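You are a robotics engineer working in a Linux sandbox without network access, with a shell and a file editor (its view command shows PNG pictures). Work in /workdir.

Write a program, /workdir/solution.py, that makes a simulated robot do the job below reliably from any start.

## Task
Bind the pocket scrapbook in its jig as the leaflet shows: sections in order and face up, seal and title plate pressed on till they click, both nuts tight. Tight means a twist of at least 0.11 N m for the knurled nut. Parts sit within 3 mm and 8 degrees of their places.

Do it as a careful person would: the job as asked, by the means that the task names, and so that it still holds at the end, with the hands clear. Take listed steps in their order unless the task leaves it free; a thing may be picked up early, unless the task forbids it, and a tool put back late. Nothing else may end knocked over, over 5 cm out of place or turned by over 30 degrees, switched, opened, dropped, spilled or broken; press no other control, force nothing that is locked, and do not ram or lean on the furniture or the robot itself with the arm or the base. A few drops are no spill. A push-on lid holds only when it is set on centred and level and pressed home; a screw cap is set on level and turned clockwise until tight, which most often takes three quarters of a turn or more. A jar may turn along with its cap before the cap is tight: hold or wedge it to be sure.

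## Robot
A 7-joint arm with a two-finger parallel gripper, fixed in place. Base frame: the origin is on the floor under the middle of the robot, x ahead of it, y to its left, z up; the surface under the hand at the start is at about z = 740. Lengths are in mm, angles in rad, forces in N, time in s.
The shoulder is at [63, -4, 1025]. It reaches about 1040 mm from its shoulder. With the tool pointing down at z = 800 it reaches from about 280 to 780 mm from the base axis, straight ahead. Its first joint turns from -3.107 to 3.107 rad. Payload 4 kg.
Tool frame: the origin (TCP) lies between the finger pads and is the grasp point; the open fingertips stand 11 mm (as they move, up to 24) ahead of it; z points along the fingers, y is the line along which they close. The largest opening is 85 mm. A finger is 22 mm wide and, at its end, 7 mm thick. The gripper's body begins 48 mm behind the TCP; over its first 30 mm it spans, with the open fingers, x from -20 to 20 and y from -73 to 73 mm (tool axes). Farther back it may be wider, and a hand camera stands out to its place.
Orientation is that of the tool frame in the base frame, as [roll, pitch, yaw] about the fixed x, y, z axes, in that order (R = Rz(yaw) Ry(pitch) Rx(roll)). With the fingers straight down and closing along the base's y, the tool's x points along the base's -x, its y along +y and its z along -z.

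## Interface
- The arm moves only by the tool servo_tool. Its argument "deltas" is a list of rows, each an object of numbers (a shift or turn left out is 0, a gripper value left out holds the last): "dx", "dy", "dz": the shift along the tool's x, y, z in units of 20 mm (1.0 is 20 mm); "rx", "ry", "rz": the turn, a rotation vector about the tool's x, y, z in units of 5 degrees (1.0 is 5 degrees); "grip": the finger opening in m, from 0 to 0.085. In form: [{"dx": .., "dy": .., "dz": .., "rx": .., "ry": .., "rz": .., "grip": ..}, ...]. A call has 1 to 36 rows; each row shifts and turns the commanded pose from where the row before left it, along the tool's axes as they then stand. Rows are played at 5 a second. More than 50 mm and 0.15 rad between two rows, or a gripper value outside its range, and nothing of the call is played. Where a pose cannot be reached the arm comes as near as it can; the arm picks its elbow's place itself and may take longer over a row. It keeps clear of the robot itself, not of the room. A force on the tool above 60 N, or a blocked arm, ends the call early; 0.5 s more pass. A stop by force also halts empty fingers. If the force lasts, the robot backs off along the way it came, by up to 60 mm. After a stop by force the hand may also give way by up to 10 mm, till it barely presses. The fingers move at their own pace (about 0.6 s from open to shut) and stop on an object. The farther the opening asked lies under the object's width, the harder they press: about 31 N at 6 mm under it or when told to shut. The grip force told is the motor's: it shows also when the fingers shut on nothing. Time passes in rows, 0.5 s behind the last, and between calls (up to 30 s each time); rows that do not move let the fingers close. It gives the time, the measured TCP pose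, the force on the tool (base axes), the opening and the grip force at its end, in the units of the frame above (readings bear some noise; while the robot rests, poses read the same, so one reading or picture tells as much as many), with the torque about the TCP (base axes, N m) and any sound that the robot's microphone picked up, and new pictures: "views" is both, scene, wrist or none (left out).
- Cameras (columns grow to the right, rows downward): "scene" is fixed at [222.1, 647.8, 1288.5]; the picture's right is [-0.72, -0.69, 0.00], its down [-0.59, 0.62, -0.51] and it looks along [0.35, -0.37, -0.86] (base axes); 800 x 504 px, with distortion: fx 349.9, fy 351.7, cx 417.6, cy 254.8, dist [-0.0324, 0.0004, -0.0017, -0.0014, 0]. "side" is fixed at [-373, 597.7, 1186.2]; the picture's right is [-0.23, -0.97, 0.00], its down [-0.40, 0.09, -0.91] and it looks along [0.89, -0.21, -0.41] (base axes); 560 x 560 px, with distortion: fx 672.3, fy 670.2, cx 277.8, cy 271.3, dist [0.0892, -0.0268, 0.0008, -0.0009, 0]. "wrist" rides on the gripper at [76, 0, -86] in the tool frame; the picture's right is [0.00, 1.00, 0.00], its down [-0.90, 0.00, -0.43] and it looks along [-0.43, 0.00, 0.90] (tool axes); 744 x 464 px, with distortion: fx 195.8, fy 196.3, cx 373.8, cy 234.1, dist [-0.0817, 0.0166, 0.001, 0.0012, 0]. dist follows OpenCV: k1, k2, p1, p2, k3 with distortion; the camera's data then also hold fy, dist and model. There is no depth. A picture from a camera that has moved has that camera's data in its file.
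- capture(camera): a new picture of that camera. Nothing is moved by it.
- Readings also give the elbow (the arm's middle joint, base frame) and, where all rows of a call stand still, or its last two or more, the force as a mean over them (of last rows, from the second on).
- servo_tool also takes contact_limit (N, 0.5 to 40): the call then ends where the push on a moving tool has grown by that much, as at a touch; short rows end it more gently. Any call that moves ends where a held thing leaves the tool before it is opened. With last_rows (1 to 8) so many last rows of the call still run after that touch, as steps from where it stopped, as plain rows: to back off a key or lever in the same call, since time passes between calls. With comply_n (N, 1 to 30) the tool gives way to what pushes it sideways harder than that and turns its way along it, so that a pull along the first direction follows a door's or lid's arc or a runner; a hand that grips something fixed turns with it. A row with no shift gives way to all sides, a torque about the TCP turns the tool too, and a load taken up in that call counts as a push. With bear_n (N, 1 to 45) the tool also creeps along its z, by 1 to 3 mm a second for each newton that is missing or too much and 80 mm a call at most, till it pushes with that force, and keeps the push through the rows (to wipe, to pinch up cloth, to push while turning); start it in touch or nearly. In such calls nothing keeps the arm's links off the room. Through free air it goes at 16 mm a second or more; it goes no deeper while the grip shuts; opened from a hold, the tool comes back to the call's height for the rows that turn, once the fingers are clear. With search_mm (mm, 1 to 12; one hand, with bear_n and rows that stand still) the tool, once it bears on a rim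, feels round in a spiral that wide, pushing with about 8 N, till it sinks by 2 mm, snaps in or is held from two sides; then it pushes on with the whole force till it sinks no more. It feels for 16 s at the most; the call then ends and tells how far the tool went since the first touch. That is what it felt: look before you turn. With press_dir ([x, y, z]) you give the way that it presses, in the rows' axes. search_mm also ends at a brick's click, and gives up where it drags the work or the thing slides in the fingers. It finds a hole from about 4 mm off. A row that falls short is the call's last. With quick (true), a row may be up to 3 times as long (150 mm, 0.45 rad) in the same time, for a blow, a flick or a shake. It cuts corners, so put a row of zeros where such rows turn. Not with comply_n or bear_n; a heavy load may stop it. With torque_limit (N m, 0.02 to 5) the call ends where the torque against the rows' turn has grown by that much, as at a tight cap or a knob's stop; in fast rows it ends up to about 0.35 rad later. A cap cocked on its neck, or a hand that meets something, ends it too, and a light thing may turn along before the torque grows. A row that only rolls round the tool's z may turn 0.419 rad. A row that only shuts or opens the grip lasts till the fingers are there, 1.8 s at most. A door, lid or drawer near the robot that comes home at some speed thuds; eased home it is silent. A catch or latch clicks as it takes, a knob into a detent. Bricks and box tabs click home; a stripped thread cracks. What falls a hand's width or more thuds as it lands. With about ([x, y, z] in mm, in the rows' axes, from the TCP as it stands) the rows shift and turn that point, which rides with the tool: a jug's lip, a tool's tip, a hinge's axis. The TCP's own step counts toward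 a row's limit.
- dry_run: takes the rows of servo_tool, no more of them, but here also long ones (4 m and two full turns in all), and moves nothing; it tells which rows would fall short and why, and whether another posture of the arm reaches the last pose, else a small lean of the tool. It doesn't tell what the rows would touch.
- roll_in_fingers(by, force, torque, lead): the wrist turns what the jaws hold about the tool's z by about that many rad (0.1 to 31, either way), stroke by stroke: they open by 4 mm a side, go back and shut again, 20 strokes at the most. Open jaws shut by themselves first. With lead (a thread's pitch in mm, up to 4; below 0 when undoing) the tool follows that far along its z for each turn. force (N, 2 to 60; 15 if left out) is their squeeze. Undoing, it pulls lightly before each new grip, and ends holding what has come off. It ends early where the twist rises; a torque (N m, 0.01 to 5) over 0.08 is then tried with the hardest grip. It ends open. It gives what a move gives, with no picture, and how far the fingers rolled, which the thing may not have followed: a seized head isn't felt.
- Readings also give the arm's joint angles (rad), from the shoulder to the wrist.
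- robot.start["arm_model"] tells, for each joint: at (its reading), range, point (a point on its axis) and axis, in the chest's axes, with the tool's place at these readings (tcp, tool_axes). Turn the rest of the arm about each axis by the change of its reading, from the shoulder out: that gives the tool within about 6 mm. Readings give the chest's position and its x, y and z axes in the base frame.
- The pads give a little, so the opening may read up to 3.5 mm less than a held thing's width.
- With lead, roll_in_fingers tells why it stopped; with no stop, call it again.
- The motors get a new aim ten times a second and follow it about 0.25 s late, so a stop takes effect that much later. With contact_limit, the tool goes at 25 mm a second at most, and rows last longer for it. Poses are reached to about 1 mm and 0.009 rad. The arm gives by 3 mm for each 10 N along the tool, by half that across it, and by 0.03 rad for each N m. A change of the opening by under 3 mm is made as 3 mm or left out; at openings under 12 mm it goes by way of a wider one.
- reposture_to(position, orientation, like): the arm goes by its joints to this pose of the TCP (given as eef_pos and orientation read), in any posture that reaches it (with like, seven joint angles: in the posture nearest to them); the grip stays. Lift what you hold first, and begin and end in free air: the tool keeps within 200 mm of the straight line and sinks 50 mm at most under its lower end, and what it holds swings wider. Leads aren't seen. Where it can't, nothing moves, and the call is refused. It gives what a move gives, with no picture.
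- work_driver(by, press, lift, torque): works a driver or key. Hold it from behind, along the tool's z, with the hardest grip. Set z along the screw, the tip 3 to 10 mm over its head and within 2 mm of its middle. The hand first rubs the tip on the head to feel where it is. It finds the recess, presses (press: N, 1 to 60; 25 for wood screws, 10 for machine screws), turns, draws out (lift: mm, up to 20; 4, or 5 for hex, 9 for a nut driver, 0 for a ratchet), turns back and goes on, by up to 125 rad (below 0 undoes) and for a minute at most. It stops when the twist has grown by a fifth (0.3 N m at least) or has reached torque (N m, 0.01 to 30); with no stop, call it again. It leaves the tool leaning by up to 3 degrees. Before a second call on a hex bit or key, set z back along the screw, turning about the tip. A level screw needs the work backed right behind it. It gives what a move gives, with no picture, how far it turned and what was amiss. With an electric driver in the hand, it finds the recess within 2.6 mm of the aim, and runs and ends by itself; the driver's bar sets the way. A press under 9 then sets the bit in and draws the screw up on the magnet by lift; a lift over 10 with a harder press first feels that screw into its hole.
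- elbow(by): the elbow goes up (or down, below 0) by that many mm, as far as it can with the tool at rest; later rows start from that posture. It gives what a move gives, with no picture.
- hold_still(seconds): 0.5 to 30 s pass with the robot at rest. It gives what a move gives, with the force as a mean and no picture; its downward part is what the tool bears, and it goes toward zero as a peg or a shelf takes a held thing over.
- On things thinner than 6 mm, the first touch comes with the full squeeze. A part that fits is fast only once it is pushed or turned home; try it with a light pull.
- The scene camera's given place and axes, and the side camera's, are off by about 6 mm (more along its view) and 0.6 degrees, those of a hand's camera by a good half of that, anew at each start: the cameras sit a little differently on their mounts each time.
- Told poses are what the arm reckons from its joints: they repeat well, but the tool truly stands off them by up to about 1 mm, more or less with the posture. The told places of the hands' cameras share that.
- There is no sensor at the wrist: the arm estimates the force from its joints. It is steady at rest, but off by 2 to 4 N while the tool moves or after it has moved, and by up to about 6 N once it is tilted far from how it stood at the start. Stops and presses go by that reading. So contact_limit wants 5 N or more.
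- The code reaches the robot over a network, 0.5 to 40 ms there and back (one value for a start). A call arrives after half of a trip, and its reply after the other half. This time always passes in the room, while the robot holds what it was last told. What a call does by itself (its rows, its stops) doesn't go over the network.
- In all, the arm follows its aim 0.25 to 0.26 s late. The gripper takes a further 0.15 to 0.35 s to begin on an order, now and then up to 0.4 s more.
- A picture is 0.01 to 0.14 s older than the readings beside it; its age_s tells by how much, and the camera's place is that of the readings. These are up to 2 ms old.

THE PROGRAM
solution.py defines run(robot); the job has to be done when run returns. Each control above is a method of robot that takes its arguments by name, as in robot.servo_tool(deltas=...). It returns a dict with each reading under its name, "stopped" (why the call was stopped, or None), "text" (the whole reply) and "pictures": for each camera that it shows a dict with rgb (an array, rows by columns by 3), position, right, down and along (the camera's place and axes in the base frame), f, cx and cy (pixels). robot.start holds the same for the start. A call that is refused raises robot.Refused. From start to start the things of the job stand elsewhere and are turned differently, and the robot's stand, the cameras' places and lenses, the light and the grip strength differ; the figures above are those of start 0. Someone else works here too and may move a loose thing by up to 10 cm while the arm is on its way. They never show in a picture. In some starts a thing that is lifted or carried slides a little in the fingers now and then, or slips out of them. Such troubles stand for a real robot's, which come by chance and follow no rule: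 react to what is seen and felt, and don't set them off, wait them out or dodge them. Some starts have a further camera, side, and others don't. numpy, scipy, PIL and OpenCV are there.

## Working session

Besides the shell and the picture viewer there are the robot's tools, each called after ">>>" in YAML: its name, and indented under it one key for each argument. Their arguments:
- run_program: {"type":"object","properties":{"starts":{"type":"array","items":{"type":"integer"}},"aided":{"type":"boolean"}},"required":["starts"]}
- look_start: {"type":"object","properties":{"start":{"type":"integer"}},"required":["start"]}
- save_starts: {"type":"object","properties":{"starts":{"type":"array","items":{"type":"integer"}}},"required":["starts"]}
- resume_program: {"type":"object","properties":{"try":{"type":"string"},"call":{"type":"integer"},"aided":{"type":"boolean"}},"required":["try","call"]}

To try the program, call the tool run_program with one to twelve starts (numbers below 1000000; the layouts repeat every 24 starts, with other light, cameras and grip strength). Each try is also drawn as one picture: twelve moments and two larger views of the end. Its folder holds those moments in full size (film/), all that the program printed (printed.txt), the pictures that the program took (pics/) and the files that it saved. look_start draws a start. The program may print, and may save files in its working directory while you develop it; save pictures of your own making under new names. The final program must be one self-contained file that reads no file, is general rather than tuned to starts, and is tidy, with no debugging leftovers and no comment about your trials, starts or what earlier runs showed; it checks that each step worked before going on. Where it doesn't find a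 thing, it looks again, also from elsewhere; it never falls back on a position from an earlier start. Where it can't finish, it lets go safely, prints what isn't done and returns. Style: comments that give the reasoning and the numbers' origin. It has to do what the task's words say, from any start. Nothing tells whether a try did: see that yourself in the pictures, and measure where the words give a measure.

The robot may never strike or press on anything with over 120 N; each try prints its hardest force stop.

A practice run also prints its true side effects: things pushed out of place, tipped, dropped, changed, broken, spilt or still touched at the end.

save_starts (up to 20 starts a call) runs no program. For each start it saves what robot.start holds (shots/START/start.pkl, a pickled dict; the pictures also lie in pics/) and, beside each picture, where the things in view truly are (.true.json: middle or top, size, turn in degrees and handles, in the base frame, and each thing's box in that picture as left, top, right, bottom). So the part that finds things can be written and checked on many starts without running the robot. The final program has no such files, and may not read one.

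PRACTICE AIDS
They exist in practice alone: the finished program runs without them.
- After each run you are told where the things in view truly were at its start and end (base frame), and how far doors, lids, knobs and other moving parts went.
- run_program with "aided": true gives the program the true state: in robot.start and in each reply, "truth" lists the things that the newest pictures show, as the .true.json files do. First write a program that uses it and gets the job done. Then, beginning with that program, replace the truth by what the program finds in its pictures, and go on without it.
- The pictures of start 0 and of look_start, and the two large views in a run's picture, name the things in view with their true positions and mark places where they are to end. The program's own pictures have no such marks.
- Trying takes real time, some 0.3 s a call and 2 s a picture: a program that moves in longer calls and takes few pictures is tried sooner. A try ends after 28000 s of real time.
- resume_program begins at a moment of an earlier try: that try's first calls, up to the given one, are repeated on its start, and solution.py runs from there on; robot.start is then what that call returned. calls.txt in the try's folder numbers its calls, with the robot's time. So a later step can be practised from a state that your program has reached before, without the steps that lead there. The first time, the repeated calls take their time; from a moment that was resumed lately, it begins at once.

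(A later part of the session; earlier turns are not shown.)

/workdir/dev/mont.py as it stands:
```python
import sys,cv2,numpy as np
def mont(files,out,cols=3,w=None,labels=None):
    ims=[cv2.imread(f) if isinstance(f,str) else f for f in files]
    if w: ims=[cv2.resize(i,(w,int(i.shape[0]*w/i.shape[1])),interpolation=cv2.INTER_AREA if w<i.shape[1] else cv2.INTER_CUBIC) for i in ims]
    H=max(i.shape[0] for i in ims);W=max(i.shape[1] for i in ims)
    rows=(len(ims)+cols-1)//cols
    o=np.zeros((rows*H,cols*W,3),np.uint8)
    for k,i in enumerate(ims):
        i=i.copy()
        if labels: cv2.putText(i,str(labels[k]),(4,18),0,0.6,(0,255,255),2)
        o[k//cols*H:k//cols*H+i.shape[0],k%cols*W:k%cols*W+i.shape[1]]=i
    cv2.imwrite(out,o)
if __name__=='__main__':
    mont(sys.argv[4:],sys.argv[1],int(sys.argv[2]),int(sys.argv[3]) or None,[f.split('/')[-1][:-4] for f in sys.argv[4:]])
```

```bash
cd /workdir; sed -n 1,330p src/60_job.py
```

```text
# ---------------------------------------------------------------- the job

OVER_POSTS = JIG_TOP + POST_HEIGHT + 14  # the height at which the empty fingers cross the table
CARRY_HEIGHT = JIG_TOP + BRACKET_HEIGHT + 7  # only the book stands higher, and a part that slips out falls flat
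# Places for the TCP in the jig's frame. From 150 mm up the camera shows 300 mm to either side, and from 110 mm
# before the TCP to 185 mm behind it.
RACK_LOOKOUTS = [(-215, -120, 150), (-215, 10, 150), (215, 10, 150), (215, -120, 150)]
LOOKOUTS = [(0, -130, 150), (0, 50, 150), (-270, 50, 160), (-290, -130, 160), (250, -130, 150), (250, 50, 150),
            (0, -60, 230), (-300, -40, 230)]
# From lower down the hand shades what the light burns out.
LOW_LOOKOUTS = [(x, y, 105) for y, way in ((-190, 1), (-70, -1), (50, 1)) for x in range(-340, 341, 136)[::way]]
FIRST_LOOK = {BACK: (-215, -120, 0), PLATE: (0, -130, 0), SEAL: (0, -130, 0)}  # where the kit lays them out
# Sideways shifts (mm) for further tries at a seat, a little under the 1.3 mm that the posts' cones take up.
NUDGES = [(0, 0, 0), (0, 0, 0), (1.1, 0, 0), (-1.1, 0, 0), (0, 1.1, 0), (0, -1.1, 0)]
NUT_TORQUE = 0.17  # N m; half as much again as tight
NUT_PITCH, NUT_ENTRY = 1.0, 4.0  # mm a turn, and how far a nut drops over the cone before its thread takes


class Job:
    def __init__(self, robot):
        self.arm = Arm(robot)
        self.book = self.stock = None
        self.grasp = self.track = None  # the grasp in use, and what was known of the held part
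        self.held = self.seen = None  # that part's pose in the tool frame, and its pose as the camera shows it
        self.spin = 0.0  # of its seat
        self.failed = []  # tool poses at which the part in work couldn't be taken
        self.book_views = []
        self.axis = None  # a point on the post whose nut is being turned

    # ------------------------------------------------------------ getting about

    def travel(self, goal, **options):
        """With empty fingers: up, across above the posts, and down."""
        tips = box_corners((-FINGER_HALF, FINGER_HALF), (-45, 45), (fingertip(0),))
        corners = [pose.shifted(max(OVER_POSTS - pose(tips)[:, 2].min(), 0) * UP) for pose in (self.arm.aim, goal)]
        self.arm.move(*corners, goal, **options)

    def lowest(self, tool):
        """The least height of the TCP at which the hand and its load pass this place."""
        points = tool(np.vstack([hand_points(round(self.arm.opening)), self.held(self.grasp.part.underside())]))
        floor = np.maximum(self.book.height_at(points, 4) + 5, CARRY_HEIGHT)
        return tool.p[2] + (floor - points[:, 2]).max()

    def low_way(self, start, goals):
        """The corners of the lowest way through the goals, which rises and falls in steps."""
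        floor = min(start.p[2], goals[-1].p[2])
        corners = [start.at_height(max(self.lowest(start), floor))]
        for goal in goals:
            poses = [corners[-1]] + between(corners[-1], goal, 4.0)
            for before, after in zip(poses, poses[1:]):
                old, new = corners[-1].p[2], max(self.lowest(after), floor)
                if abs(new - old) > 2:
                    corners += [(before if new > old else after).at_height(z) for z in (old, new)]
            corners.append(goal.at_height(corners[-1].p[2]))
        return corners

    def carry(self, goal):
        """Takes the held part to the goal low over the table, and rather round the book's foot than over it."""
        start, book = self.arm.aim, self.book.pose
        left, right = (Pose(book((x, -135, 0)), goal.R) for x in (-105, 105))
        ways = [self.low_way(start, [*detour, goal]) for detour in ([], [left], [right], [left, right], [right, left])]

        def cost(way):
            low = min(pose.p[2] for pose in way)
            return sum(level_gap(a.p, b.p) * (1 + a.p[2] - low) for a, b in zip(way, way[1:]))

        # The arm cuts a corner unless it rests there.
        self.arm.move(*(pose for pose in min(ways, key=cost) for _ in range(2)), goal, step=25)

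    def look_from(self, place):
        layout = self.stock.layout if self.stock else self.book.pose
        self.travel(Pose(layout(place), downward(layout.yaw + math.pi / 2)), grip=0)
        return self.arm.look()

    def look_closely(self, point, offset=(0, 0, 0)):
        """A picture from 190 mm up with the camera over the point, so that the fingers hide nothing."""
        x, y, z = self.stock.layout.local(point) + offset
        return self.look_from((x, min(y - 70, 90), max(z, 0) + 100))

    # ------------------------------------------------------------ finding the jig

    def jig_guesses(self, views):
        """Likely poses of the jig, best first. Its y points away from the robot, as the leaflet shows it."""
        fits = []
        for view in views:
            plan = Plan(view, at_height(view.camera.p, JIG_TOP + BRACKET_HEIGHT), 650, 2.0)
            flat = JIG_BRACKETS + JIG_PLATE
            fits += [(plan.score(flat, pose), pose) for pose in plan.matches(flat, half_turn(4), 0.3, 40, 3)]
        poses = [Pose.level(at_height(pose.p, JIG_TOP), pose.yaw) for _, pose in sorted(fits, key=lambda f: -f[0])]
        return [pose.spun(math.pi * (pose.local(SHOULDER)[1] > 0)) for pose in poses
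                if 300 < level_gap(pose.p, SHOULDER) < REACH]

    def find_jig(self):
        arm = self.arm
        pictures = arm.robot.start["pictures"]
        views = [View(pictures["scene"]), arm.look()]
        arm.straighten()  # it may start with the elbow swung out, or a joint near its end
        home = arm.aim
        for roll in (None, 0.0, 1.6, -1.6):
            if roll is not None:
                self.travel(Pose(home.p, downward(bearing(home.p - SHOULDER) + roll)))
                views = [arm.look()]
            for guess in self.jig_guesses(views)[:2]:
                self.book = Book(guess)
                high = self.look_from((0, -60, 200))
                for pose in self.jig_guesses([high])[:1]:
                    if self.calibrate(pose, high):
                        self.stock = Stock(self.book, table_colour(high, self.book.pose))
                        self.stock.note_bare(high)
                        return
        raise Setback("the jig is not in sight")

    def calibrate(self, guess, high):
        """Pictures of the jig from several sides and heights give both its pose and the camera's true mount."""
        fit = Fit([high], jig_shape, guess, (10, 10, 15, 0.002, 0.002, 0.1), (8, 5, 3, 2, 1.5))
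        if fit.support < 0.5:
            return False
        away, views = bearing(guess.p - SHOULDER), [high]
        for degrees, height in ((90, 105), (30, 105), (-30, 105), (-90, 105), (-90, 40), (30, 40)):
            self.travel(Pose(guess.p + height * UP, downward(away + math.radians(degrees))), grip=70 * (height < 50))
            views.append(self.arm.look())
        fit = Fit(views, jig_shape, guess, (10, 10, 0.1, 0.002, 0.002, 0.1), (12, 8, 5, 3, 2, 1.5), np.zeros(6))
        if fit.support < 0.5:
            return False
        self.arm.mount, self.book_views = fit.mount, views[-2:]
        self.book.stand_at(fit.pose)
        return True

    # ------------------------------------------------------------ finding parts

    def rests(self, part):
        """The heights that a part may lie on."""
        rests = [TABLE, RAILS] if part is not BACK else [TABLE + 1, RAILS, RAILS + 10]  # it may lie aslant
        if part in self.stock.last_seen and level_gap(self.stock.last_seen[part].p, self.book.pose.p) < 130:
            rests += list(np.arange(JIG_TOP + self.book.top, JIG_TOP - 5, -12))
        return rests

    def survey_boards(self):
        """Sees every board from close by, and again from other sides while it isn't clear which is which."""
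        stock = self.stock
        for place in RACK_LOOKOUTS:
            view = self.look_from(place)
            stock.note(view, BOARDS[0], view.camera.p, 260, [RAILS])
            stock.note_bare(view)
        tracks = stock.named(BOARDS[0]).values()
        for offset in ((0, 0, 0), (-30, 25, 0), (30, 25, 0), (0, 55, 0)):  # the hand's shadow moves along
            for track in sorted(tracks, key=lambda track: -stock.layout.local(track.pose.p)[0]):
                view = self.look_closely(track.pose.p, offset)
                track.strikes += track not in stock.note(view, BOARDS[0], track.pose.p, 130, [RAILS])
            tracks = stock.unclear()

    def find(self, part):
        """The part's track. If there is none, looks round where it was last, then all over the table."""
        stock = self.stock
        if part in stock.last_seen and not stock.likeliest(part):
            near = stock.last_seen[part].p
            stock.note(self.look_closely(near), part, near, 170, self.rests(part))
        start = stock.last_seen[part].p if part in stock.last_seen else stock.layout(FIRST_LOOK.get(part, (0, 50, 0)))
        for place in sorted(LOOKOUTS, key=lambda place: level_gap(stock.layout(place), start) + 3 * place[2]) + LOW_LOOKOUTS:
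            if stock.likeliest(part):
                break
            view = self.look_from(place)
            stock.note(view, part, view.camera.p, 1.8 * min(place[2], 160), self.rests(part))
        track = stock.likeliest(part)
        if track is None:
            raise Missing(f"the {part.name} is not in sight")
        return track

    # ------------------------------------------------------------ taking and setting down

    def close_in(self, part):
        """Comes to 30 mm over the part with a grasp for it. It is looked at anew, for it may have been moved."""
        arm, stock = self.arm, self.stock
        for _ in range(10):
            track = self.find(part)
            planned = track.pose
            grasp = choose_grasp(part, planned, stock, self.failed)
            if grasp:
                self.travel(grasp.way_in(planned)[0], grip=grasp.opening)
            views = [arm.look() if grasp else self.look_closely(planned.p)]
            if track not in stock.note(views[0], part, planned.p, 130, [planned.p[2] - part.thick]):
                stock.forget(part, track)
                stock.last_seen.setdefault(part, planned)
                continue
            if stock.likeliest(part) is not track or not alike(track.pose, planned, 6, 0.12):
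                continue
            if not grasp:
                self.drag(part, track)
                continue
            arm.move(grasp.over(track.pose, 30))
            views.append(arm.look())
            fit = part.locate(views, track.pose)
            track.pose = fit.pose
            track.strikes += fit.quality < part.least
            if part in BOARDS:
                track.learn(*looks(views[1], fit.pose, stock.table))
            final = choose_grasp(part, fit.pose, stock, self.failed)
            if fit.quality >= part.least and stock.likeliest(part) is track and final:
                if not alike(final.over(fit.pose), grasp.over(fit.pose), 25, 0.3):
                    self.travel(final.way_in(fit.pose)[0])
                arm.move(final.over(fit.pose, 30), grip=final.opening)
                return track, final
        raise Missing(f"found no way to take the {part.name}")

    def reach_down(self, track, grasp):
        """Lowers the open fingers round the part. False if they land on something too high for a grip."""
        arm, part = self.arm, grasp.part
        arm.settle(grasp.over(track.pose, part.thick + 8 - min(part.tips, 0) + part.stands), within=0.8)
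        goal = grasp.over(track.pose)
        if not part.small or (isinstance(part, Emblem) and part not in self.stock.handled):
            return not arm.feel(goal, step=5) or np.linalg.norm(arm.pose.p - goal.p) < grasp.spare
        # Pictures tell a small part's height only to 3 mm, so the fingertips feel for what it lies on.
        touched = arm.feel(goal.shifted(-7 * UP), step=3)
        floor = arm.pose.p[2] - goal.p[2] + grasp.clearance
        if touched and floor > 4.5:
            return False
        track.pose = track.pose.shifted(touched * floor * UP)
        arm.move(grasp.over(track.pose))
        return True

    def take(self, part):
        arm, stock = self.arm, self.stock
        for _ in range(4):
            track, grasp = self.close_in(part)
            self.failed.append(grasp.over(track.pose))
            if self.reach_down(track, grasp):
                arm.grip(grasp.width - 10)
                stock.handled.add(part)
                if grasp.width - 3.5 < arm.opening < part.width + 2:
                    break
                arm.grip(grasp.opening)
            arm.move(grasp.over(track.pose, 40), step=15)
        else:
            track.strikes += 1
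            raise Setback(f"the fingers don't get round the {part.name}")
        self.failed.clear()
        self.grasp, self.track, self.held = grasp, track, arm.pose.inverse() @ track.pose
        self.held.p[1] = grasp.tool.inverse().p[1]  # the jaws centre it
        self.seen = self.held
        stock.taken(part, track)
        self.check_hold(first=True)
        arm.move(arm.aim.at_height(max(self.lowest(arm.aim), arm.aim.p[2] + 10)), step=10)

    def holding(self):
        return self.grasp is not None and self.arm.opening > self.grasp.width - 6

    def check_hold(self, first=False):
        """Sees how the part sits in the fingers. True if it has slid along them or turned between them."""
        arm, part = self.arm, self.grasp.part
        if not self.holding():
            raise Setback(f"the {part.name} has left the fingers")
        view, before = arm.look(), arm.pose @ self.seen
        steady = part.fit([view], before, JUST_GRIPPED if first else UNMOVED, NEARBY[not first:])
        moved = part.in_jaws(view, before, self.grasp.side)
        fit = moved if moved.support > steady.support + 0.15 else steady
        if fit.support < 0.4:
            raise Setback(f"the {part.name} sits askew in the fingers")
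        if first or fit is moved:
            seen = arm.pose.inverse() @ fit.pose
            # The camera sees a held part from the side. A small one was better seen from above, before the grip.
            if fit is moved or not part.small:
                self.held = seen @ self.seen.inverse() @ self.held
            self.seen = seen
        return not alike(fit.pose, before, 1.5, 0.03)

    def tool_for(self, pose):
        return pose @ self.held.inverse()

    def let_go(self):
        opening, self.grasp = self.grasp.opening, None
        self.arm.grip(opening)

    def spare_places(self):
        """Level poses for the held part with nothing near them: on the racks first, and the nearest first."""
        part, stock = self.grasp.part, self.stock
        rest = RAILS if part.half[1] > 40 else RACK_FLOOR  # the rails lie 36 mm either side of a board's middle
        racks = [slot.at_height(rest + part.thick) for slot in stock.vacated]
        table = [Pose.level(at_height(point, TABLE + part.thick), stock.layout.yaw) for point in stock.bare]
        taken = stock.taken_places(part)
        for poses in (racks, table):
            for pose in sorted(poses, key=lambda pose: level_gap(pose.p, self.arm.pose.p)):
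                if (all(level_gap(pose.p, point) > 75 for point in taken)
                        and not self.book.height_at(pose(part.underside()), 20).any()):
                    yield pose

    def put_down(self, pose):
        arm, tool = self.arm, self.tool_for(pose)
        self.carry(tool.at_height(max(self.lowest(tool), tool.p[2] + 5)))
        arm.feel(tool.shifted(-4 * UP), step=4)
        self.let_go()
        arm.rise(30)

    def set_aside(self):
        """Sets the held part down, best where an upright hand can take it to the book."""
        part, stock = self.grasp.part, self.stock
        spins = (0.0, math.pi) if len(part.spins) <= 2 else part.spins[::3]
        poses = (pose.spun(spin) for pose in self.spare_places() for spin in spins)
        poses = list(itertools.islice((pose for pose in poses if in_reach(self.tool_for(pose))
                                       and in_reach(self.tool_for(pose).shifted(30 * UP))), 150))
        # It may come to lie a little farther off than meant.
        handy = (pose for pose in poses
                 if choose_grasp(part, pose.shifted(8 * unit(at_height(pose.p - SHOULDER, 0))), stock, most=2.9))
        pose = next(handy, poses[0] if poses else self.track.pose)
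        self.put_down(pose)
        stock.put(part, self.track, pose)

    def fits_book(self):
        """Finds the turn of the held part's seat that the wrist can reach. False if the grip doesn't allow any."""
        part, seat = self.grasp.part, self.book.seat(self.grasp.part)
        spun = self.grasp.spin_for(seat)
        if spun is None:
            return False
        self.spin, tool = spun.yaw - seat.yaw, self.tool_for(spun)
        tips = spun.local(tool((0, 0, fingertip(part.width))))[2] + part.thick
        leans = np.degrees(np.abs(stance(tool)[1][:2]))
        return all(leans < (part.most_roll + 3, part.most_pitch + 4)) and (tips > -2 or not part.small)

    def fetch(self, part):
        """Gets the part into an upright hand, if need be by setting it down and taking it again."""
        for _ in range(3):
            if not self.grasp:
                self.take(part)
            if self.fits_book():
                return
            self.set_aside()
        raise Setback(f"found no grip on the {part.name} that fits into the book")

    def stand_up(self):
```

```bash
cd /workdir; sed -n 330,630p src/60_job.py; cat dev/log.py
```

```text
    def stand_up(self):
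        """Sets a nut that lies on its side back on a face. From a lean of 33 degrees on it falls that way."""
        self.take(TIPPED_NUT)
        for place, flip in itertools.product(self.spare_places(), TIPPED_NUT.spins):
            leaning = Pose(place.p - 6 * UP, turn(UP * bearing(place.p - SHOULDER)) @ turn((0, -1.05, 0))).spun(flip)
            pose = leaning @ Pose(TIPPED_NUT.thick / 2 * UP)
            tool = self.tool_for(pose)
            if tool.R[2, 0] > 0 and in_reach(tool) and in_reach(tool.shifted(30 * UP)):  # the camera on top
                self.put_down(pose)
                self.stock.last_seen[NUT] = self.stock.last_seen[TIPPED_NUT] = place
                return
        raise Setback("found no place to stand the nut up")

    def drag(self, part, track):
        """Draws a part that no grasp gets at to where one does, by fingertips pressed on its face."""
        arm, stock, pose = self.arm, self.stock, track.pose
        opening = 20 if min(part.half) > 20 else 0
        if track.quality < 0.65:  # too doubtful to be pushed about
            track.strikes += 1
            return
        for length, quarter in sorted(itertools.product((30, 60, 88), range(4)), key=lambda w: w[0] + 70 * (w[1] % 2)):
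            direction = heading(pose.yaw + quarter * math.pi / 2)
            after = Pose.level(pose.p + length * direction, pose.yaw)
            if overlap(after(part.underside()), stock, part) > 2 or not choose_grasp(part, after, stock):
                continue
            for share, degrees in itertools.product((0.0, 0.6), range(0, 51, 10)):
                point = pose(share * np.array([*part.half, 0]) * heading(quarter * math.pi / 2))
                R = downward(bearing(pose.p - SHOULDER)) @ turn((0, math.radians(degrees), 0))
                start = Pose(point - R @ (-FINGER_HALF * (degrees > 0), 0, fingertip(opening)), R)
                tools = [start.shifted(by) for by in (10 * UP, 40 * UP, 10 * UP + length * direction)]
                if (all(map(in_reach, [start] + tools)) and crowding(tools, opening, point, stock) < 20
                        and overlap(np.vstack([tool(hand_points(opening)) for tool in tools]), stock, part, 2) < 0):
                    self.travel(tools[1], grip=opening)
                    if arm.feel(start.shifted(-12 * UP), step=4):
                        arm.wipe(length * direction, 6.0)
                    arm.rise(30)
                    stock.forget(part, track)
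                    stock.last_seen[part] = after
                    return
        track.strikes += 1

    # ------------------------------------------------------------ building the book

    def look_past_load(self):
        view = self.arm.look()
        if self.grasp:
            view.blank((self.arm.pose @ self.held)(self.grasp.part.corners()))
        return view

    def gate(self):
        """A place near the held part's seat from which the part doesn't hide the book."""
        book, part = self.book, self.grasp.part
        tool = self.tool_for(book.seat(part).spun(self.spin))
        if part.small or part is STRIP:  # with the camera over the seat
            gate = tool.shifted(book.pose.R @ (-28 * (part is STRIP), 0, POST_HEIGHT + 5 - book.top) - 55 * tool.R[:, 0])
            return gate.at_height(max(gate.p[2], self.lowest(gate)))
        # From the right a board gets to its seat without crossing the posts.
        aside = max((tool.R[:, 1], -tool.R[:, 1]), key=lambda way: way @ book.pose.R @ (1, -0.5, 0))
        gates = [tool.shifted(mm * at_height(aside, 0) - 20 * tool.R[:, 0]) for mm in range(70, 131, 5)]
        return min((gate.at_height(self.lowest(gate)) for gate in gates), key=lambda gate: round(gate.p[2]))

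    def approach(self):
        """Brings the held part to the book, and measures where that stands now."""
        book = self.book
        for _ in range(2):
            self.carry(self.gate())
            view = self.look_past_load()
            fit = book.fit([view], book.pose)
            if fit.support > 0.5 and alike(fit.pose, book.pose, 2.0, 0.025):
                # A board's gate is low and to one side, so it takes the last pictures from above as well.
                self.book_views = [view] + self.book_views[-2:] * (self.grasp.part in BOARDS + [BACK])
                book.stand_at(book.fit(self.book_views, book.pose).pose)
                return
            if not self.refind_book():
                return

    def refind_book(self):
        """Looks for the book from high up and from two sides. True if someone has moved it."""
        arm, book = self.arm, self.book
        before, R = book.pose, arm.aim.R if self.grasp else downward(book.pose.yaw + math.pi / 2)
        for height in (OVER_POSTS + 55, OVER_POSTS + 55, OVER_POSTS + 130):
            arm.move(arm.aim.at_height(height))
            expected, self.book_views = book.pose, []
            for side in (-50, 50):
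                arm.move(Pose(at_height(expected.p + R @ (-85, side, 0), height), R))
                self.book_views.append(self.look_past_load())
            fit = book.search(self.book_views)
            if fit.support > 0.5:
                book.stand_at(fit.pose)
                if level_gap(fit.pose.p, expected.p) < 15:
                    return not alike(book.pose, before, 3, 0.04)
        raise Setback("the book is not in sight")

    def offer(self, part, height, nudge=(0, 0, 0)):
        """Holds the part this high over its seat, lined up with it; returns the tool's pose at the seat."""
        self.fetch(part)
        if not any(nudge) or level_gap((self.arm.pose @ self.held).p, self.book.seat(part).p) > 10:
            self.approach()
        seat = self.book.seat(part).shifted(self.book.pose.R @ nudge).spun(self.spin)
        tool = self.tool_for(seat).shifted(height * UP)
        self.carry(tool.at_height(max(tool.p[2] + 3, min(self.lowest(tool), tool.p[2] + 8))))
        self.check_hold()
        self.arm.settle(self.tool_for(seat).shifted(height * UP))
        return self.tool_for(seat)

    def short_of(self, seated):
        return self.arm.pose.p[2] - seated.p[2]

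    def view_book(self):
        """Lifts the open hand off the book and looks at it from two sides."""
        arm, book = self.arm, self.book
        if level_gap(arm.aim.p, book.pose.p) > 45:
            self.travel(Pose(at_height(book.pose.p, OVER_POSTS + 20), downward(book.pose.yaw + math.pi / 2)), grip=70)
        arm.move(arm.aim.at_height(OVER_POSTS + 20), step=20)
        self.book_views = [arm.look()]
        arm.move(arm.aim.shifted(book.pose.R @ (-45, 0, 0) - 30 * arm.aim.R[:, 0]))
        self.book_views.append(arm.look())
        return self.book_views

    def lay_back_cover(self):
        arm, book = self.arm, self.book
        for nudge in NUDGES:
            seated = self.offer(BACK, BRACKET_HEIGHT + 3, 0.7 * np.array(nudge))
            arm.feel(seated.shifted(-3 * UP), step=2)
            if self.short_of(seated) < 2.8:
                break
            arm.rise(10)
        self.let_go()
        fit = BACK.fit(self.view_book(), book.seat(BACK), ASKEW)
        # On a bracket's top one side would lie 5 mm high, a tilt of 0.045 at the least.
        if fit.quality < BACK.least or not alike(fit.pose, book.seat(BACK), 2.5, 0.025):
            self.stock.put(BACK, self.track, fit.pose)
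            raise Setback("the back cover doesn't lie between the brackets")
        book.layers.append(BACK)
        book.stand_at(fit.pose)

    def slide_on(self, part):
        arm, free = self.arm, POST_HEIGHT - self.book.top
        for nudge in NUDGES:
            seated = self.offer(part, free + 3, nudge)
            # A board that misses one post only turns between the fingers, and too lightly to be felt.
            if not arm.feel(seated.shifted((free - 6) * UP), step=2) and not self.check_hold():
                break
            arm.rise(12, step=6)
            self.check_hold()
        else:
            raise Setback(f"the {part.name} doesn't go onto the posts")
        # The fingertips reach under the part, so it slides the last few mm by itself.
        tips = seated(hand_points(round(arm.opening)))[:, 2].min()
        arm.feel(seated.shifted(max(JIG_TOP + self.book.top + 1 - tips, 0) * UP), step=5)
        self.let_go()

    def lies_home(self, part):
        """Whether a board lies flat in the book. One that has stuck on the posts is pushed down."""
        book = self.book
        for _ in range(3):
            views, seat = self.view_book(), book.seat(part)
            fit = part.on_book(views, seat)
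            if fit.support < 0.4 or not book.on_posts(part, fit.pose):
                return False
            if alike(fit.pose, seat, 2.2, 0.05):
                return True
            # The pictures show it stuck, or leave it open whether this is the board beneath.
            height = self.push_down(book.pose((POSTS[0, 0] + 3, 0, book.top + part.thick)), [10])
            if height < 2:
                return height > -0.7 * part.thick
        return False

    def thread(self, part):
        """Gets a board or the strip onto the posts and down."""
        book, last = self.book, self.stock.last_seen.get(part)
        # One that slipped out of the fingers over the posts may be on them already.
        if self.grasp or last is None or not book.on_posts(part, last) or not self.lies_home(part):
            self.slide_on(part)
            self.stock.last_seen[part] = book.seat(part)
            if not self.lies_home(part):
                self.refind_book()
                raise Setback(f"the {part.name} doesn't lie flat in the book")
        book.layers.append(part)

    def touch(self, point):
        """Comes down on a point of the book with shut fingers; returns how much higher they meet it."""
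        arm = self.arm
        tool = Pose(point + fingertip(0) * UP, downward(bearing(arm.aim.R[:, 0])))
        self.travel(tool.at_height(OVER_POSTS + fingertip(0)), grip=0)
        arm.feel(tool.shifted(-4 * UP), step=3)
        return self.short_of(tool)

    def push_down(self, point, forces):
        """Presses on a point of the book, harder and harder until a click is heard. Returns what touch does."""
        height = self.touch(point)
        for force in forces:
            if not self.arm.clicked:
                self.arm.bear(force)
        self.arm.rise(15)
        return height

    def press_on(self, part):
        """The fingers can't follow an emblem into its frame, so they set it there and then press on its top."""
        arm, book = self.arm, self.book
        seated = self.offer(part, 6)
        arm.clicked = False
        arm.feel(seated.shifted(-3 * UP), step=2)
        self.let_go()
        self.stock.last_seen[part] = book.seat(part)
        self.push_down(book.seat(part).p, (12, 24, 33))  # a push fit takes 30 N at the most
        if not arm.clicked:
            raise Setback(f"the {part.name} doesn't click")
        arm.clicked = False
        book.emblems.append(part)

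    def set_nut(self):
        """Sets a nut on the next post. It can't be lifted off again: the light book would come along."""
        arm, free = self.arm, POST_HEIGHT - self.book.top
        try:
            self.fetch(NUT)
        except Missing:
            self.stand_up()
        for nudge in NUDGES:
            seated = self.offer(NUT, free + 3, nudge)
            if arm.feel(seated.shifted((free - NUT_ENTRY - 4) * UP), step=2):
                arm.bear(8, search_mm=3)
                if self.short_of(seated) < free - NUT_ENTRY / 2:
                    break
            arm.rise(12)
        else:
            raise Setback("the nut doesn't go onto its post")
        self.axis = (arm.pose @ self.held).p
        self.let_go()

    def tighten(self):
        arm, book = self.arm, self.book
        # The turning fingers sweep over the seal, whose top lies 4 mm over a tight nut's underside.
        height = JIG_TOP + book.top + 7 + fingertip(NUT.width)
        for _ in range(7):  # it takes six turns
            arm.settle(Pose(at_height(self.axis, height), downward(bearing(arm.aim.R[:, 0]))))
            arm.roll(by=10, lead=NUT_PITCH, torque=NUT_TORQUE)
            if arm.stopped:
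                break
            self.axis = arm.pose.p
        if "torque asked" not in arm.stopped or self.touch(book.seat(NUT).p) > 2.5:
            raise Setback("the nut isn't tight")
        arm.rise(15)
        book.nuts.append(POSTS[len(book.nuts)])

    # ------------------------------------------------------------ setbacks

    def recover(self):
        """After a setback: notes where a lost part went, lifts the hand clear, and sets down what it holds."""
        arm, stock = self.arm, self.stock
        if self.grasp and (not self.holding() or "left the tool" in arm.stopped):
            stock.last_seen[self.grasp.part] = arm.pose @ self.held
            if self.grasp.part is NUT:
                stock.last_seen[TIPPED_NUT] = stock.last_seen[NUT]
            self.grasp = None
        if self.grasp:
            arm.feel(arm.aim.at_height(max(self.lowest(arm.aim), arm.aim.p[2])), step=5)
            self.set_aside()
        else:
            arm.feel(arm.aim.at_height(max(OVER_POSTS + fingertip(0), arm.aim.p[2])), step=5)

    def attempt(self, step, *arguments):
        """Tries a step until it works. Returns None then, and otherwise what stood in its way."""
        patience = 10
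        while patience > 0:
            try:
                return step(*arguments)
            except (Setback, self.arm.robot.Refused) as setback:
                reason = str(setback)
                patience -= 3 if isinstance(setback, Missing) else 1
            for _ in range(3):
                with contextlib.suppress(Setback, self.arm.robot.Refused):
                    self.recover()
                    break
        return reason

    def withdraw(self):
        """Lets go of what the hand may still hold, once that rests on something, and lifts the hand clear."""
        with contextlib.suppress(Setback):
            if self.grasp:
                self.arm.feel(self.arm.aim.at_height(TABLE), step=5)
                self.let_go()
        with contextlib.suppress(Setback):
            self.arm.move(self.arm.aim.at_height(max(self.arm.aim.p[2], OVER_POSTS + 100)))


def run(robot):
    job = Job(robot)
    steps = [("finding the jig", job.find_jig), ("back cover", job.lay_back_cover),
             ("telling the sections apart", job.survey_boards),
             *((board.name, job.thread, board) for board in BOARDS),
             ("title plate", job.press_on, PLATE), ("seal", job.press_on, SEAL), ("brass strip", job.thread, STRIP),
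             ("first nut", job.set_nut), ("tightening the first nut", job.tighten),
             ("second nut", job.set_nut), ("tightening the second nut", job.tighten)]
    trouble = None
    while steps and not (trouble := job.attempt(*steps[0][1:])):
        steps.pop(0)
    job.withdraw()
    print(f"Stopped, as {trouble}. Not done: {', '.join(step[0] for step in steps)}." if steps else "The scrapbook is bound.")


# ---- dev logging
import json,os,sys,time,traceback
np.set_printoptions(precision=2,suppress=True,linewidth=200)
_n=[0]; _J=[None]; _L=open('log.txt','w')
def log(*a):
    j=_J[0]; print(f"[{j.arm.reply['time_s']:.0f} c{j.arm.calls} v{_n[0]}]" if j else '',*a,file=_L,flush=True)
def save(view,tag,arm=None):
    f=f'v{_n[0]:03d}_{tag}'; _n[0]+=1
    cv2.imwrite(f+'.png',view.rgb[...,::-1].astype(np.uint8),[cv2.IMWRITE_PNG_COMPRESSION,1])
    R=view.told.R
    d=dict(position=view.told.p.tolist(),right=R[:,0].tolist(),down=R[:,1].tolist(),along=R[:,2].tolist(),f=view.focal[0],fy=view.focal[1],cx=view.middle[0],cy=view.middle[1],dist=view.dist.tolist(),opening=view.opening)
    d.update(eef=view.tool.p.tolist(),ori=Rotation.from_matrix(view.tool.R).as_euler('xyz').tolist(),mount=list(map(float,arm.mount)))
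    json.dump(d,open(f+'.json','w')); view.name=f; return view
def P(p,ref=None):
    if ref is None and _J[0].book: ref=_J[0].stock.layout if _J[0].stock else _J[0].book.pose
    q=ref.inverse()@p if ref else p
    return f"({q.p[0]:.1f},{q.p[1]:.1f},{p.p[2]:.1f} y{math.degrees(q.yaw):.1f} t{math.degrees(q.tilt):.1f})"
def hook(cls,name,after=None,before=None):
    old=getattr(cls,name) if cls else globals()[name]
    def new(*a,**k):
        if before: before(*a,**k)
        r=old(*a,**k)
        if after: after(r,*a,**k)
        return r
    if cls: setattr(cls,name,new)
    else: globals()[name]=new
Arm.calls=-1
def _read(r,self,reply):
    self.calls+=1
    if self.stopped and 'as much as was asked' not in self.stopped: log('STOP',self.stopped[:110],P(self.pose),reply['force'],self.opening)
    if 'heard' in reply.get('text',''): log('HEARD',[l for l in reply['text'].splitlines() if 'heard' in l],reply['force'])
hook(Arm,'read',_read)
def _look(r,self):
    self.calls+=1; f=sys._getframe(2); f=f.f_back if f.f_code.co_name=='look_from' else f
    save(r,f.f_code.co_name,self)
hook(Arm,'look',_look)
def _init(r,self,robot): _J[0]=self
hook(Job,'__init__',_init)
hook(Job,'calibrate',lambda r,self,*a:log('cal',r,self.book.pose.p,round(math.degrees(self.book.pose.yaw),2),self.arm.mount*[1,1,1,57.3,57.3,57.3]))
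hook(Job,'attempt',before=lambda self,step,*a:log('==',step.__name__,*[getattr(x,'name',x) for x in a],f'cpu {time.process_time():.0f}'))
def _ci(r,self,part):
    t,g=r; log(' grasp',part.name,P(t.pose),'side',round(math.degrees(g.side)),'lean',np.degrees(stance(g.tool)[1][:2]).round(),'roll',round(math.degrees(stance(g.over(t.pose))[0])),'doubt',round(t.doubt(part),1),'w',round(t.weight,2))
hook(Job,'close_in',_ci)
_D=open('data.jsonl','w')
def rec(kind,view,part,pose,**k):
    print(json.dumps(dict(kind=kind,view=view.name,part=part.name,p=pose.p.tolist(),R=pose.R.tolist(),table=_J[0].stock.table.tolist(),**k)),file=_D,flush=True)
def _me(r,part,views,guess):
    log('  locate q',round(r.quality,2),P(r.pose),'from',P(guess))
    for v in views: rec('measure',v,part,r.pose,q=r.quality)
hook(Part,'locate',_me)
def _note(r,self,view,part,centre,half,rests):
    for t in r: rec('note',view,part,t.pose,q=t.quality)
    if part not in BOARDS or part in self.last_seen: log('  note',part.name,[(P(t.pose),round(float(t.quality),2)) for t in r])
hook(Stock,'note',_note)
def _sb(r,self):
    for b in BOARDS:
        t=self.stock.likeliest(b)
        log('  ',b.name,*((P(t.pose),'q',round(t.quality,2),'doubt',round(t.doubt(b),1),'next',round(min(t.doubt(o) for o in BOARDS if o is not b),1),'rival',round(min(o.doubt(b) for o in self.stock.boards if o is not t),1)) if t else ('NONE',)))
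    nm=self.stock.named(BOARDS[0]).values(); log('   tracks',len(self.stock.boards),'bare',len(self.stock.bare),'false',[(P(t.pose),round(float(t.quality),2),round(min(t.doubt(b) for b in BOARDS))) for t in self.stock.boards if t not in nm])
hook(Job,'survey_boards',_sb)
hook(Stock,'unclear',lambda r,self:r and log('  unclear',[P(t.pose) for t in r]))
_F=[]
hook(Part,'in_jaws',lambda r,part,view,pose,side:_F.__setitem__(slice(None),[view,r]))
hook(Part,'fit',lambda r,part,views,guess,sigma,*a:(sigma is JUST_GRIPPED or sigma is UNMOVED) and _S.__setitem__(0,r))
_S=[None]
def _ch(r,self,first=False):
    d=self.grasp.tool@self.held; e=self.grasp.tool@self.seen
    log('  hold' if not r else '  hold MOVED',d.p,np.degrees(turn_vector(d.R)),*(('seen',e.p) if self.grasp.part.small else ()),'sup',round(_S[0].support,2),round(_F[1].support,2),'op',self.arm.opening)
    rec('held',_F[0],self.grasp.part,self.arm.pose@self.seen,q=_S[0].quality)
hook(Job,'check_hold',_ch)
def _sa(self,pose): log('  book',P(pose))
hook(Book,'stand_at',before=_sa)
hook(Book,'search',lambda r,self,views:log('  search',P(r.pose),round(r.support,2),round(r.shown,2)))
hook(Book,'fit',lambda r,self,views,guess:r.support<0.65 and log('  bookfit WEAK',len(views),P(r.pose),round(r.support,2),round(r.shown,2)))
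def _ob(r,part,views,seat):
    d=seat.inverse()@r.pose; log('  on_book',d.p,np.degrees(turn_vector(d.R)),'sup',round(r.support,2),'q',round(r.quality,2))
hook(Part,'on_book',_ob)
def _feel(r,self,goal,**k):
    if r or sys._getframe(2).f_code.co_name not in('reach_down','recover'): log('  feel',sys._getframe(2).f_code.co_name,r,'above goal',round(self.pose.p[2]-goal.p[2],1),'side',(self.pose.p-goal.p)[:2],'F',self.reply['force'])
hook(Arm,'feel',_feel)
hook(Arm,'bear',lambda r,self,force,**k:log('  bear',force,P(self.pose),self.reply['force'],self.clicked,*([self.reply['text'].splitlines()[:3]] if k else [])))
hook(Arm,'roll',lambda r,self,**k:log('  roll',P(self.pose),self.reply['ft_torque'],[l for l in self.reply['text'].splitlines() if any(w in l for w in('rolled','stroke','stopped'))]))
hook(Job,'set_aside',lambda r,self:log(' SET ASIDE at',P(self.track.pose)))
hook(Job,'drag',before=lambda self,part,track:log(' DRAG',part.name,P(track.pose)))
hook(Job,'stand_up',before=lambda self:log(' STAND UP'))
hook(Arm,'wipe',lambda r,self,way,force:log('  wiped',way,P(self.pose),self.reply['force']))
hook(Arm,'grip',lambda r,self,opening:sys._getframe(2).f_code.co_name=='take' and log('  grip',round(opening),self.opening,self.reply['force']))
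hook(Job,'refind_book',before=lambda *a:log(' REFIND BOOK'))
hook(Job,'touch',lambda r,self,point:log(' TOUCH',round(r,1)))
hook(Job,'reach_down',lambda r,self,track,grasp:(not r or grasp.part.small) and log('  reach_down',r,P(track.pose)))
hook(Job,'offer',lambda r,self,part,height,nudge=(0,0,0):(any(nudge) or part.small) and log('  offer',nudge,P(self.arm.pose),'goal',P(r)))
hook(Stock,'forget',lambda r,self,part,track:sys._getframe(2).f_code.co_name!='taken' and log('  FORGET',part.name,P(track.pose)))
hook(Job,'recover',before=lambda self:log(' recover',type(sys.exc_info()[1]).__name__,P(self.arm.pose),self.arm.opening))
_oi=Setback.__init__
def _si(self,m): log('SETBACK',m); _oi(self,m)
Setback.__init__=_si
_run=run
def run(robot):
    for name in ('servo_tool','roll_in_fingers','capture'):
        def wrapped(_f=getattr(robot,name),**k):
            try: return _f(**k)
            except robot.Refused as e: log('REFUSED',e); raise
        try: setattr(robot,name,wrapped)
        except Exception: pass
    try: _run(robot)
    except Exception: log(traceback.format_exc()); raise
    log('END',f'cpu {time.process_time():.0f}')
```

```bash
cd /workdir; cat dev/t61.py; cat dev/lib.py; ls runs | tr '\n' ' ' | tail -c 900; cat dev/sb.sh
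```

```text
from t41 import *
def pick(run,n): return [f for f in views(run) if f'/v{n:03d}' in f][0]
def pics(run,ns,cols=3,scale=0.6,crop=None):
    ims=[]
    for n in ns:
        r,n=(run,n) if isinstance(n,int) else n
        im=cv2.imread(pick(r,n)+'.png')
        if crop: im=im[crop[1]:crop[3],crop[0]:crop[2]]
        im=cv2.resize(im,None,fx=scale,fy=scale,interpolation=cv2.INTER_CUBIC); cv2.putText(im,str(n),(5,18),0,0.6,(0,0,255),2); ims.append(im)
    while len(ims)%cols: ims.append(0*ims[0])
    cv2.imwrite('/workdir/view/a.png',np.vstack([np.hstack(ims[k:k+cols]) for k in range(0,len(ims),cols)]))
if __name__=='__main__':
    pics(sys.argv[1],[int(a) for a in sys.argv[2].split(',')],int(sys.argv[3]) if len(sys.argv)>3 else 3,float(sys.argv[4]) if len(sys.argv)>4 else .6,[int(a) for a in sys.argv[5].split(',')] if len(sys.argv)>5 else None)
import glob,json,sys,os,time
sys.path.insert(0,'/workdir/dev')
from mont import mont
for _f in sorted(glob.glob('/workdir/src/*.py')): exec(compile(open(_f).read(),_f,'exec'),globals())
np.set_printoptions(precision=2,suppress=True,linewidth=170)
def lv(f,mount=np.zeros(6)):
    d=json.load(open(f+'.json')); d['rgb']=cv2.imread(f+'.png')[...,::-1]
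    tool=Pose(d['eef'],Rotation.from_euler('xyz',d['ori']).as_matrix()) if 'eef' in d else None
    v=View(d,np.array(d['mount']) if mount is None else mount,tool,d.get('opening',0)); v.d=d; return v
def sv(s,k,mount=np.zeros(6)): return lv(f'/workdir/sv/{s}/v{k:02d}',mount)
def tr(s): return {k.replace(' section',''):v for k,v in json.load(open(f'/workdir/sv/{s}/truth.json')).items()}
def tpose(t,z=None): return Pose.level(t['centre'][:2]+[t['foot_top_z'][1] if z is None else z],math.radians(t['yaw']))
def draw(view,shape,pose,S=3,pad=15,size=None,edges=True):
    o=shape(pose.local(view.camera.p)); uv=view.project(pose(o.points)); f=uv.reshape(-1,2)
    H,W=view.rgb.shape[:2]
    lo=np.clip(f.min(0)-pad,0,[W-20,H-20]).astype(int); hi=np.clip(f.max(0)+pad,lo+20,[W,H]).astype(int)
    if size: S=min(size[0]/(hi-lo)[0],size[1]/(hi-lo)[1])
    im=cv2.resize(view.rgb[lo[1]:hi[1],lo[0]:hi[0],::-1].clip(0,255).astype(np.uint8),None,fx=S,fy=S,interpolation=cv2.INTER_CUBIC)
    if not edges: return im
    e=Edges(view,o,pose,1.5); err=np.full(len(uv),9.); err[e.found]=e.errors(pose)
    for p,er,vis in zip(uv,err,e.visible):
        for q in p[1::3]: cv2.circle(im,tuple((((q-lo+.5)*S-.5)*16).round().astype(int)),14,(255,128,0) if not vis else (0,255,0) if abs(er)<.7 else (0,0,255),-1,cv2.LINE_AA,4)
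    return im
002_start1 004_start0 005_start0 006_start0 007_start0 008_start0 008_start1 008_start10 008_start11 008_start2 008_start3 008_start4 008_start5 008_start6 008_start7 008_start8 008_start9 009_start12 009_start13 009_start14 009_start15 009_start16 009_start17 009_start18 009_start19 009_start20 009_start21 009_start22 009_start23 010_start0 011_start0 012_start0 013_start0 014_start0 015_start0 016_start0 017_start0 018_start0 019_start0 020_start0 021_start4 022_start24 022_start25 022_start26 022_start27 022_start28 022_start29 022_start30 022_start31 022_start32 022_start33 022_start34 022_start35 023_start0 023_start1 023_start2 023_start29 023_start4 023_start7 024_start100 024_start101 024_start102 024_start105 024_start96 024_start97 024_start98 024_start99 025_start102 026_start98 027_start98 028_start102 029_start98 030_start98 #!/bin/bash
# sb.sh RUN : setbacks etc. of a run's starts
for d in /workdir/runs/$1_start*; do echo "#### $(basename $d)"; grep -E "SETBACK|REFUSED|STOP |REFIND|MOVED|TOUCH|DRAG|STAND|FORGET|SET ASIDE|WEAK|Traceback|^==|\] ==" $d/log.txt | awk '/\] ==/{h=$0; next} {if(h!=""){print substr(h,1,60); h=""} print "   " substr($0,1,150)}' | head -${2:-40}; done
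```

View /workdir/start0/pics/000_scene.png

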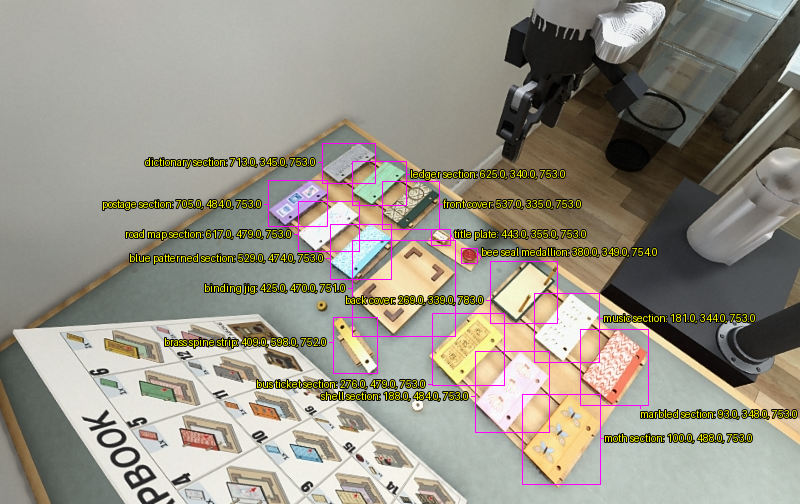

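```bash
cd /workdir; for d in runs/02[2-4]_start*; do grep -H -E "left the tool|has left the fingers" $d/log.txt | grep -v SETBACK | sed 's/runs.//; s/.log.txt//; s/STOP the held thing left the tool//' | cut -c1-150; done | head -50; for d in runs/024*; do echo $d $(tail -1 $d/log.txt) $(cat $d/printed.txt | cut -c1-100 | head -1); done
```

```text
023_start0:[945 c611 v182] STOP stopped in row 23: the held thing left the tool; the commanded pose is now the measured one (69.3,-40.3,794.5 y60.1 t0
023_start0:[1082 c679 v202] STOP stopped in row 15: the held thing left the tool; the commanded pose is now the measured one (-26.5,-132.1,795.1 y60.9
023_start0:[1339 c848 v259] STOP stopped in row 8: the held thing left the tool; the commanded pose is now the measured one (-186.0,-30.7,795.6 y72.1 
023_start2:[327 c211 v70] STOP stopped in row 8: the held thing left the tool; the commanded pose is now the measured one (160.8,-36.4,794.7 y94.6 t45
023_start4:[189 c124 v46] STOP stopped in row 3: the held thing left the tool; the commanded pose is now the measured one (-0.0,-0.2,840.7 y90.8 t2.8)
023_start4:[695 c495 v158] STOP stopped in row 14: the held thing left the tool; the commanded pose is now the measured one (-9.1,-134.6,794.3 y87.3 t
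023_start4:[884 c582 v181] STOP stopped in row 36: the held thing left the tool; the commanded pose is now the measured one (-103.9,-134.8,794.9 y45.2
023_start7:[827 c573 v180] STOP stopped in row 14: the held thing left the tool; the commanded pose is now the measured one (41.0,73.5,833.8 y32.5 t6.
024_start100:[191 c125 v47] STOP stopped in row 26: the held thing left the tool; the commanded pose is now the measured one (71.3,-19.3,790.3 y89.7 t
024_start100:[331 c198 v67] STOP stopped in row 11: the held thing left the tool; the commanded pose is now the measured one (70.2,-19.9,791.0 y89.9 t
024_start105:[699 c503 v165] STOP stopped in row 3: the held thing left the tool; the commanded pose is now the measured one (-19.2,36.0,846.2 y75.2 t
024_start105:[1024 c592 v190] STOP stopped in row 32: the held thing left the tool; the commanded pose is now the measured one (-112.2,37.8,803.1 y88.
024_start105:[1551 c913 v299] STOP stopped in row 9: the held thing left the tool; the commanded pose is now the measured one (-33.0,-88.6,796.5 y75.0
runs/024_start100 [837 c373 v152] END cpu 384 Stopped, as the ledger section is not in sight. Not done: ledger section, bus ticket section, postag
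runs/024_start101 [1495 c755 v259] END cpu 98 The scrapbook is bound.
runs/024_start102 [607 c703 v110] END cpu 87 Stopped, as the fingers don't get round the back cover. Not done: back cover, telling the sections a
runs/024_start105 [1597 c945 v309] END cpu 212 Stopped, as the nut sits askew in the fingers. Not done: second nut, tightening the second nut.
runs/024_start96 [1399 c1005 v367] END cpu 125 Stopped, as found no way to take the tipped nut. Not done: first nut, tightening the first nut, seco
runs/024_start97 [668 c509 v123] END cpu 68 Stopped, as found no grip on the road map section that fits into the book. Not done: road map sectio
runs/024_start98 [579 c407 v116] END cpu 54 Stopped, as row 1 steps farther than a row can; nothing moved. Not done: postage section, music sect
runs/024_start99 [1072 c673 v260] END cpu 193 Stopped, as found no way to take the title plate. Not done: title plate, seal, brass strip, first nu
```

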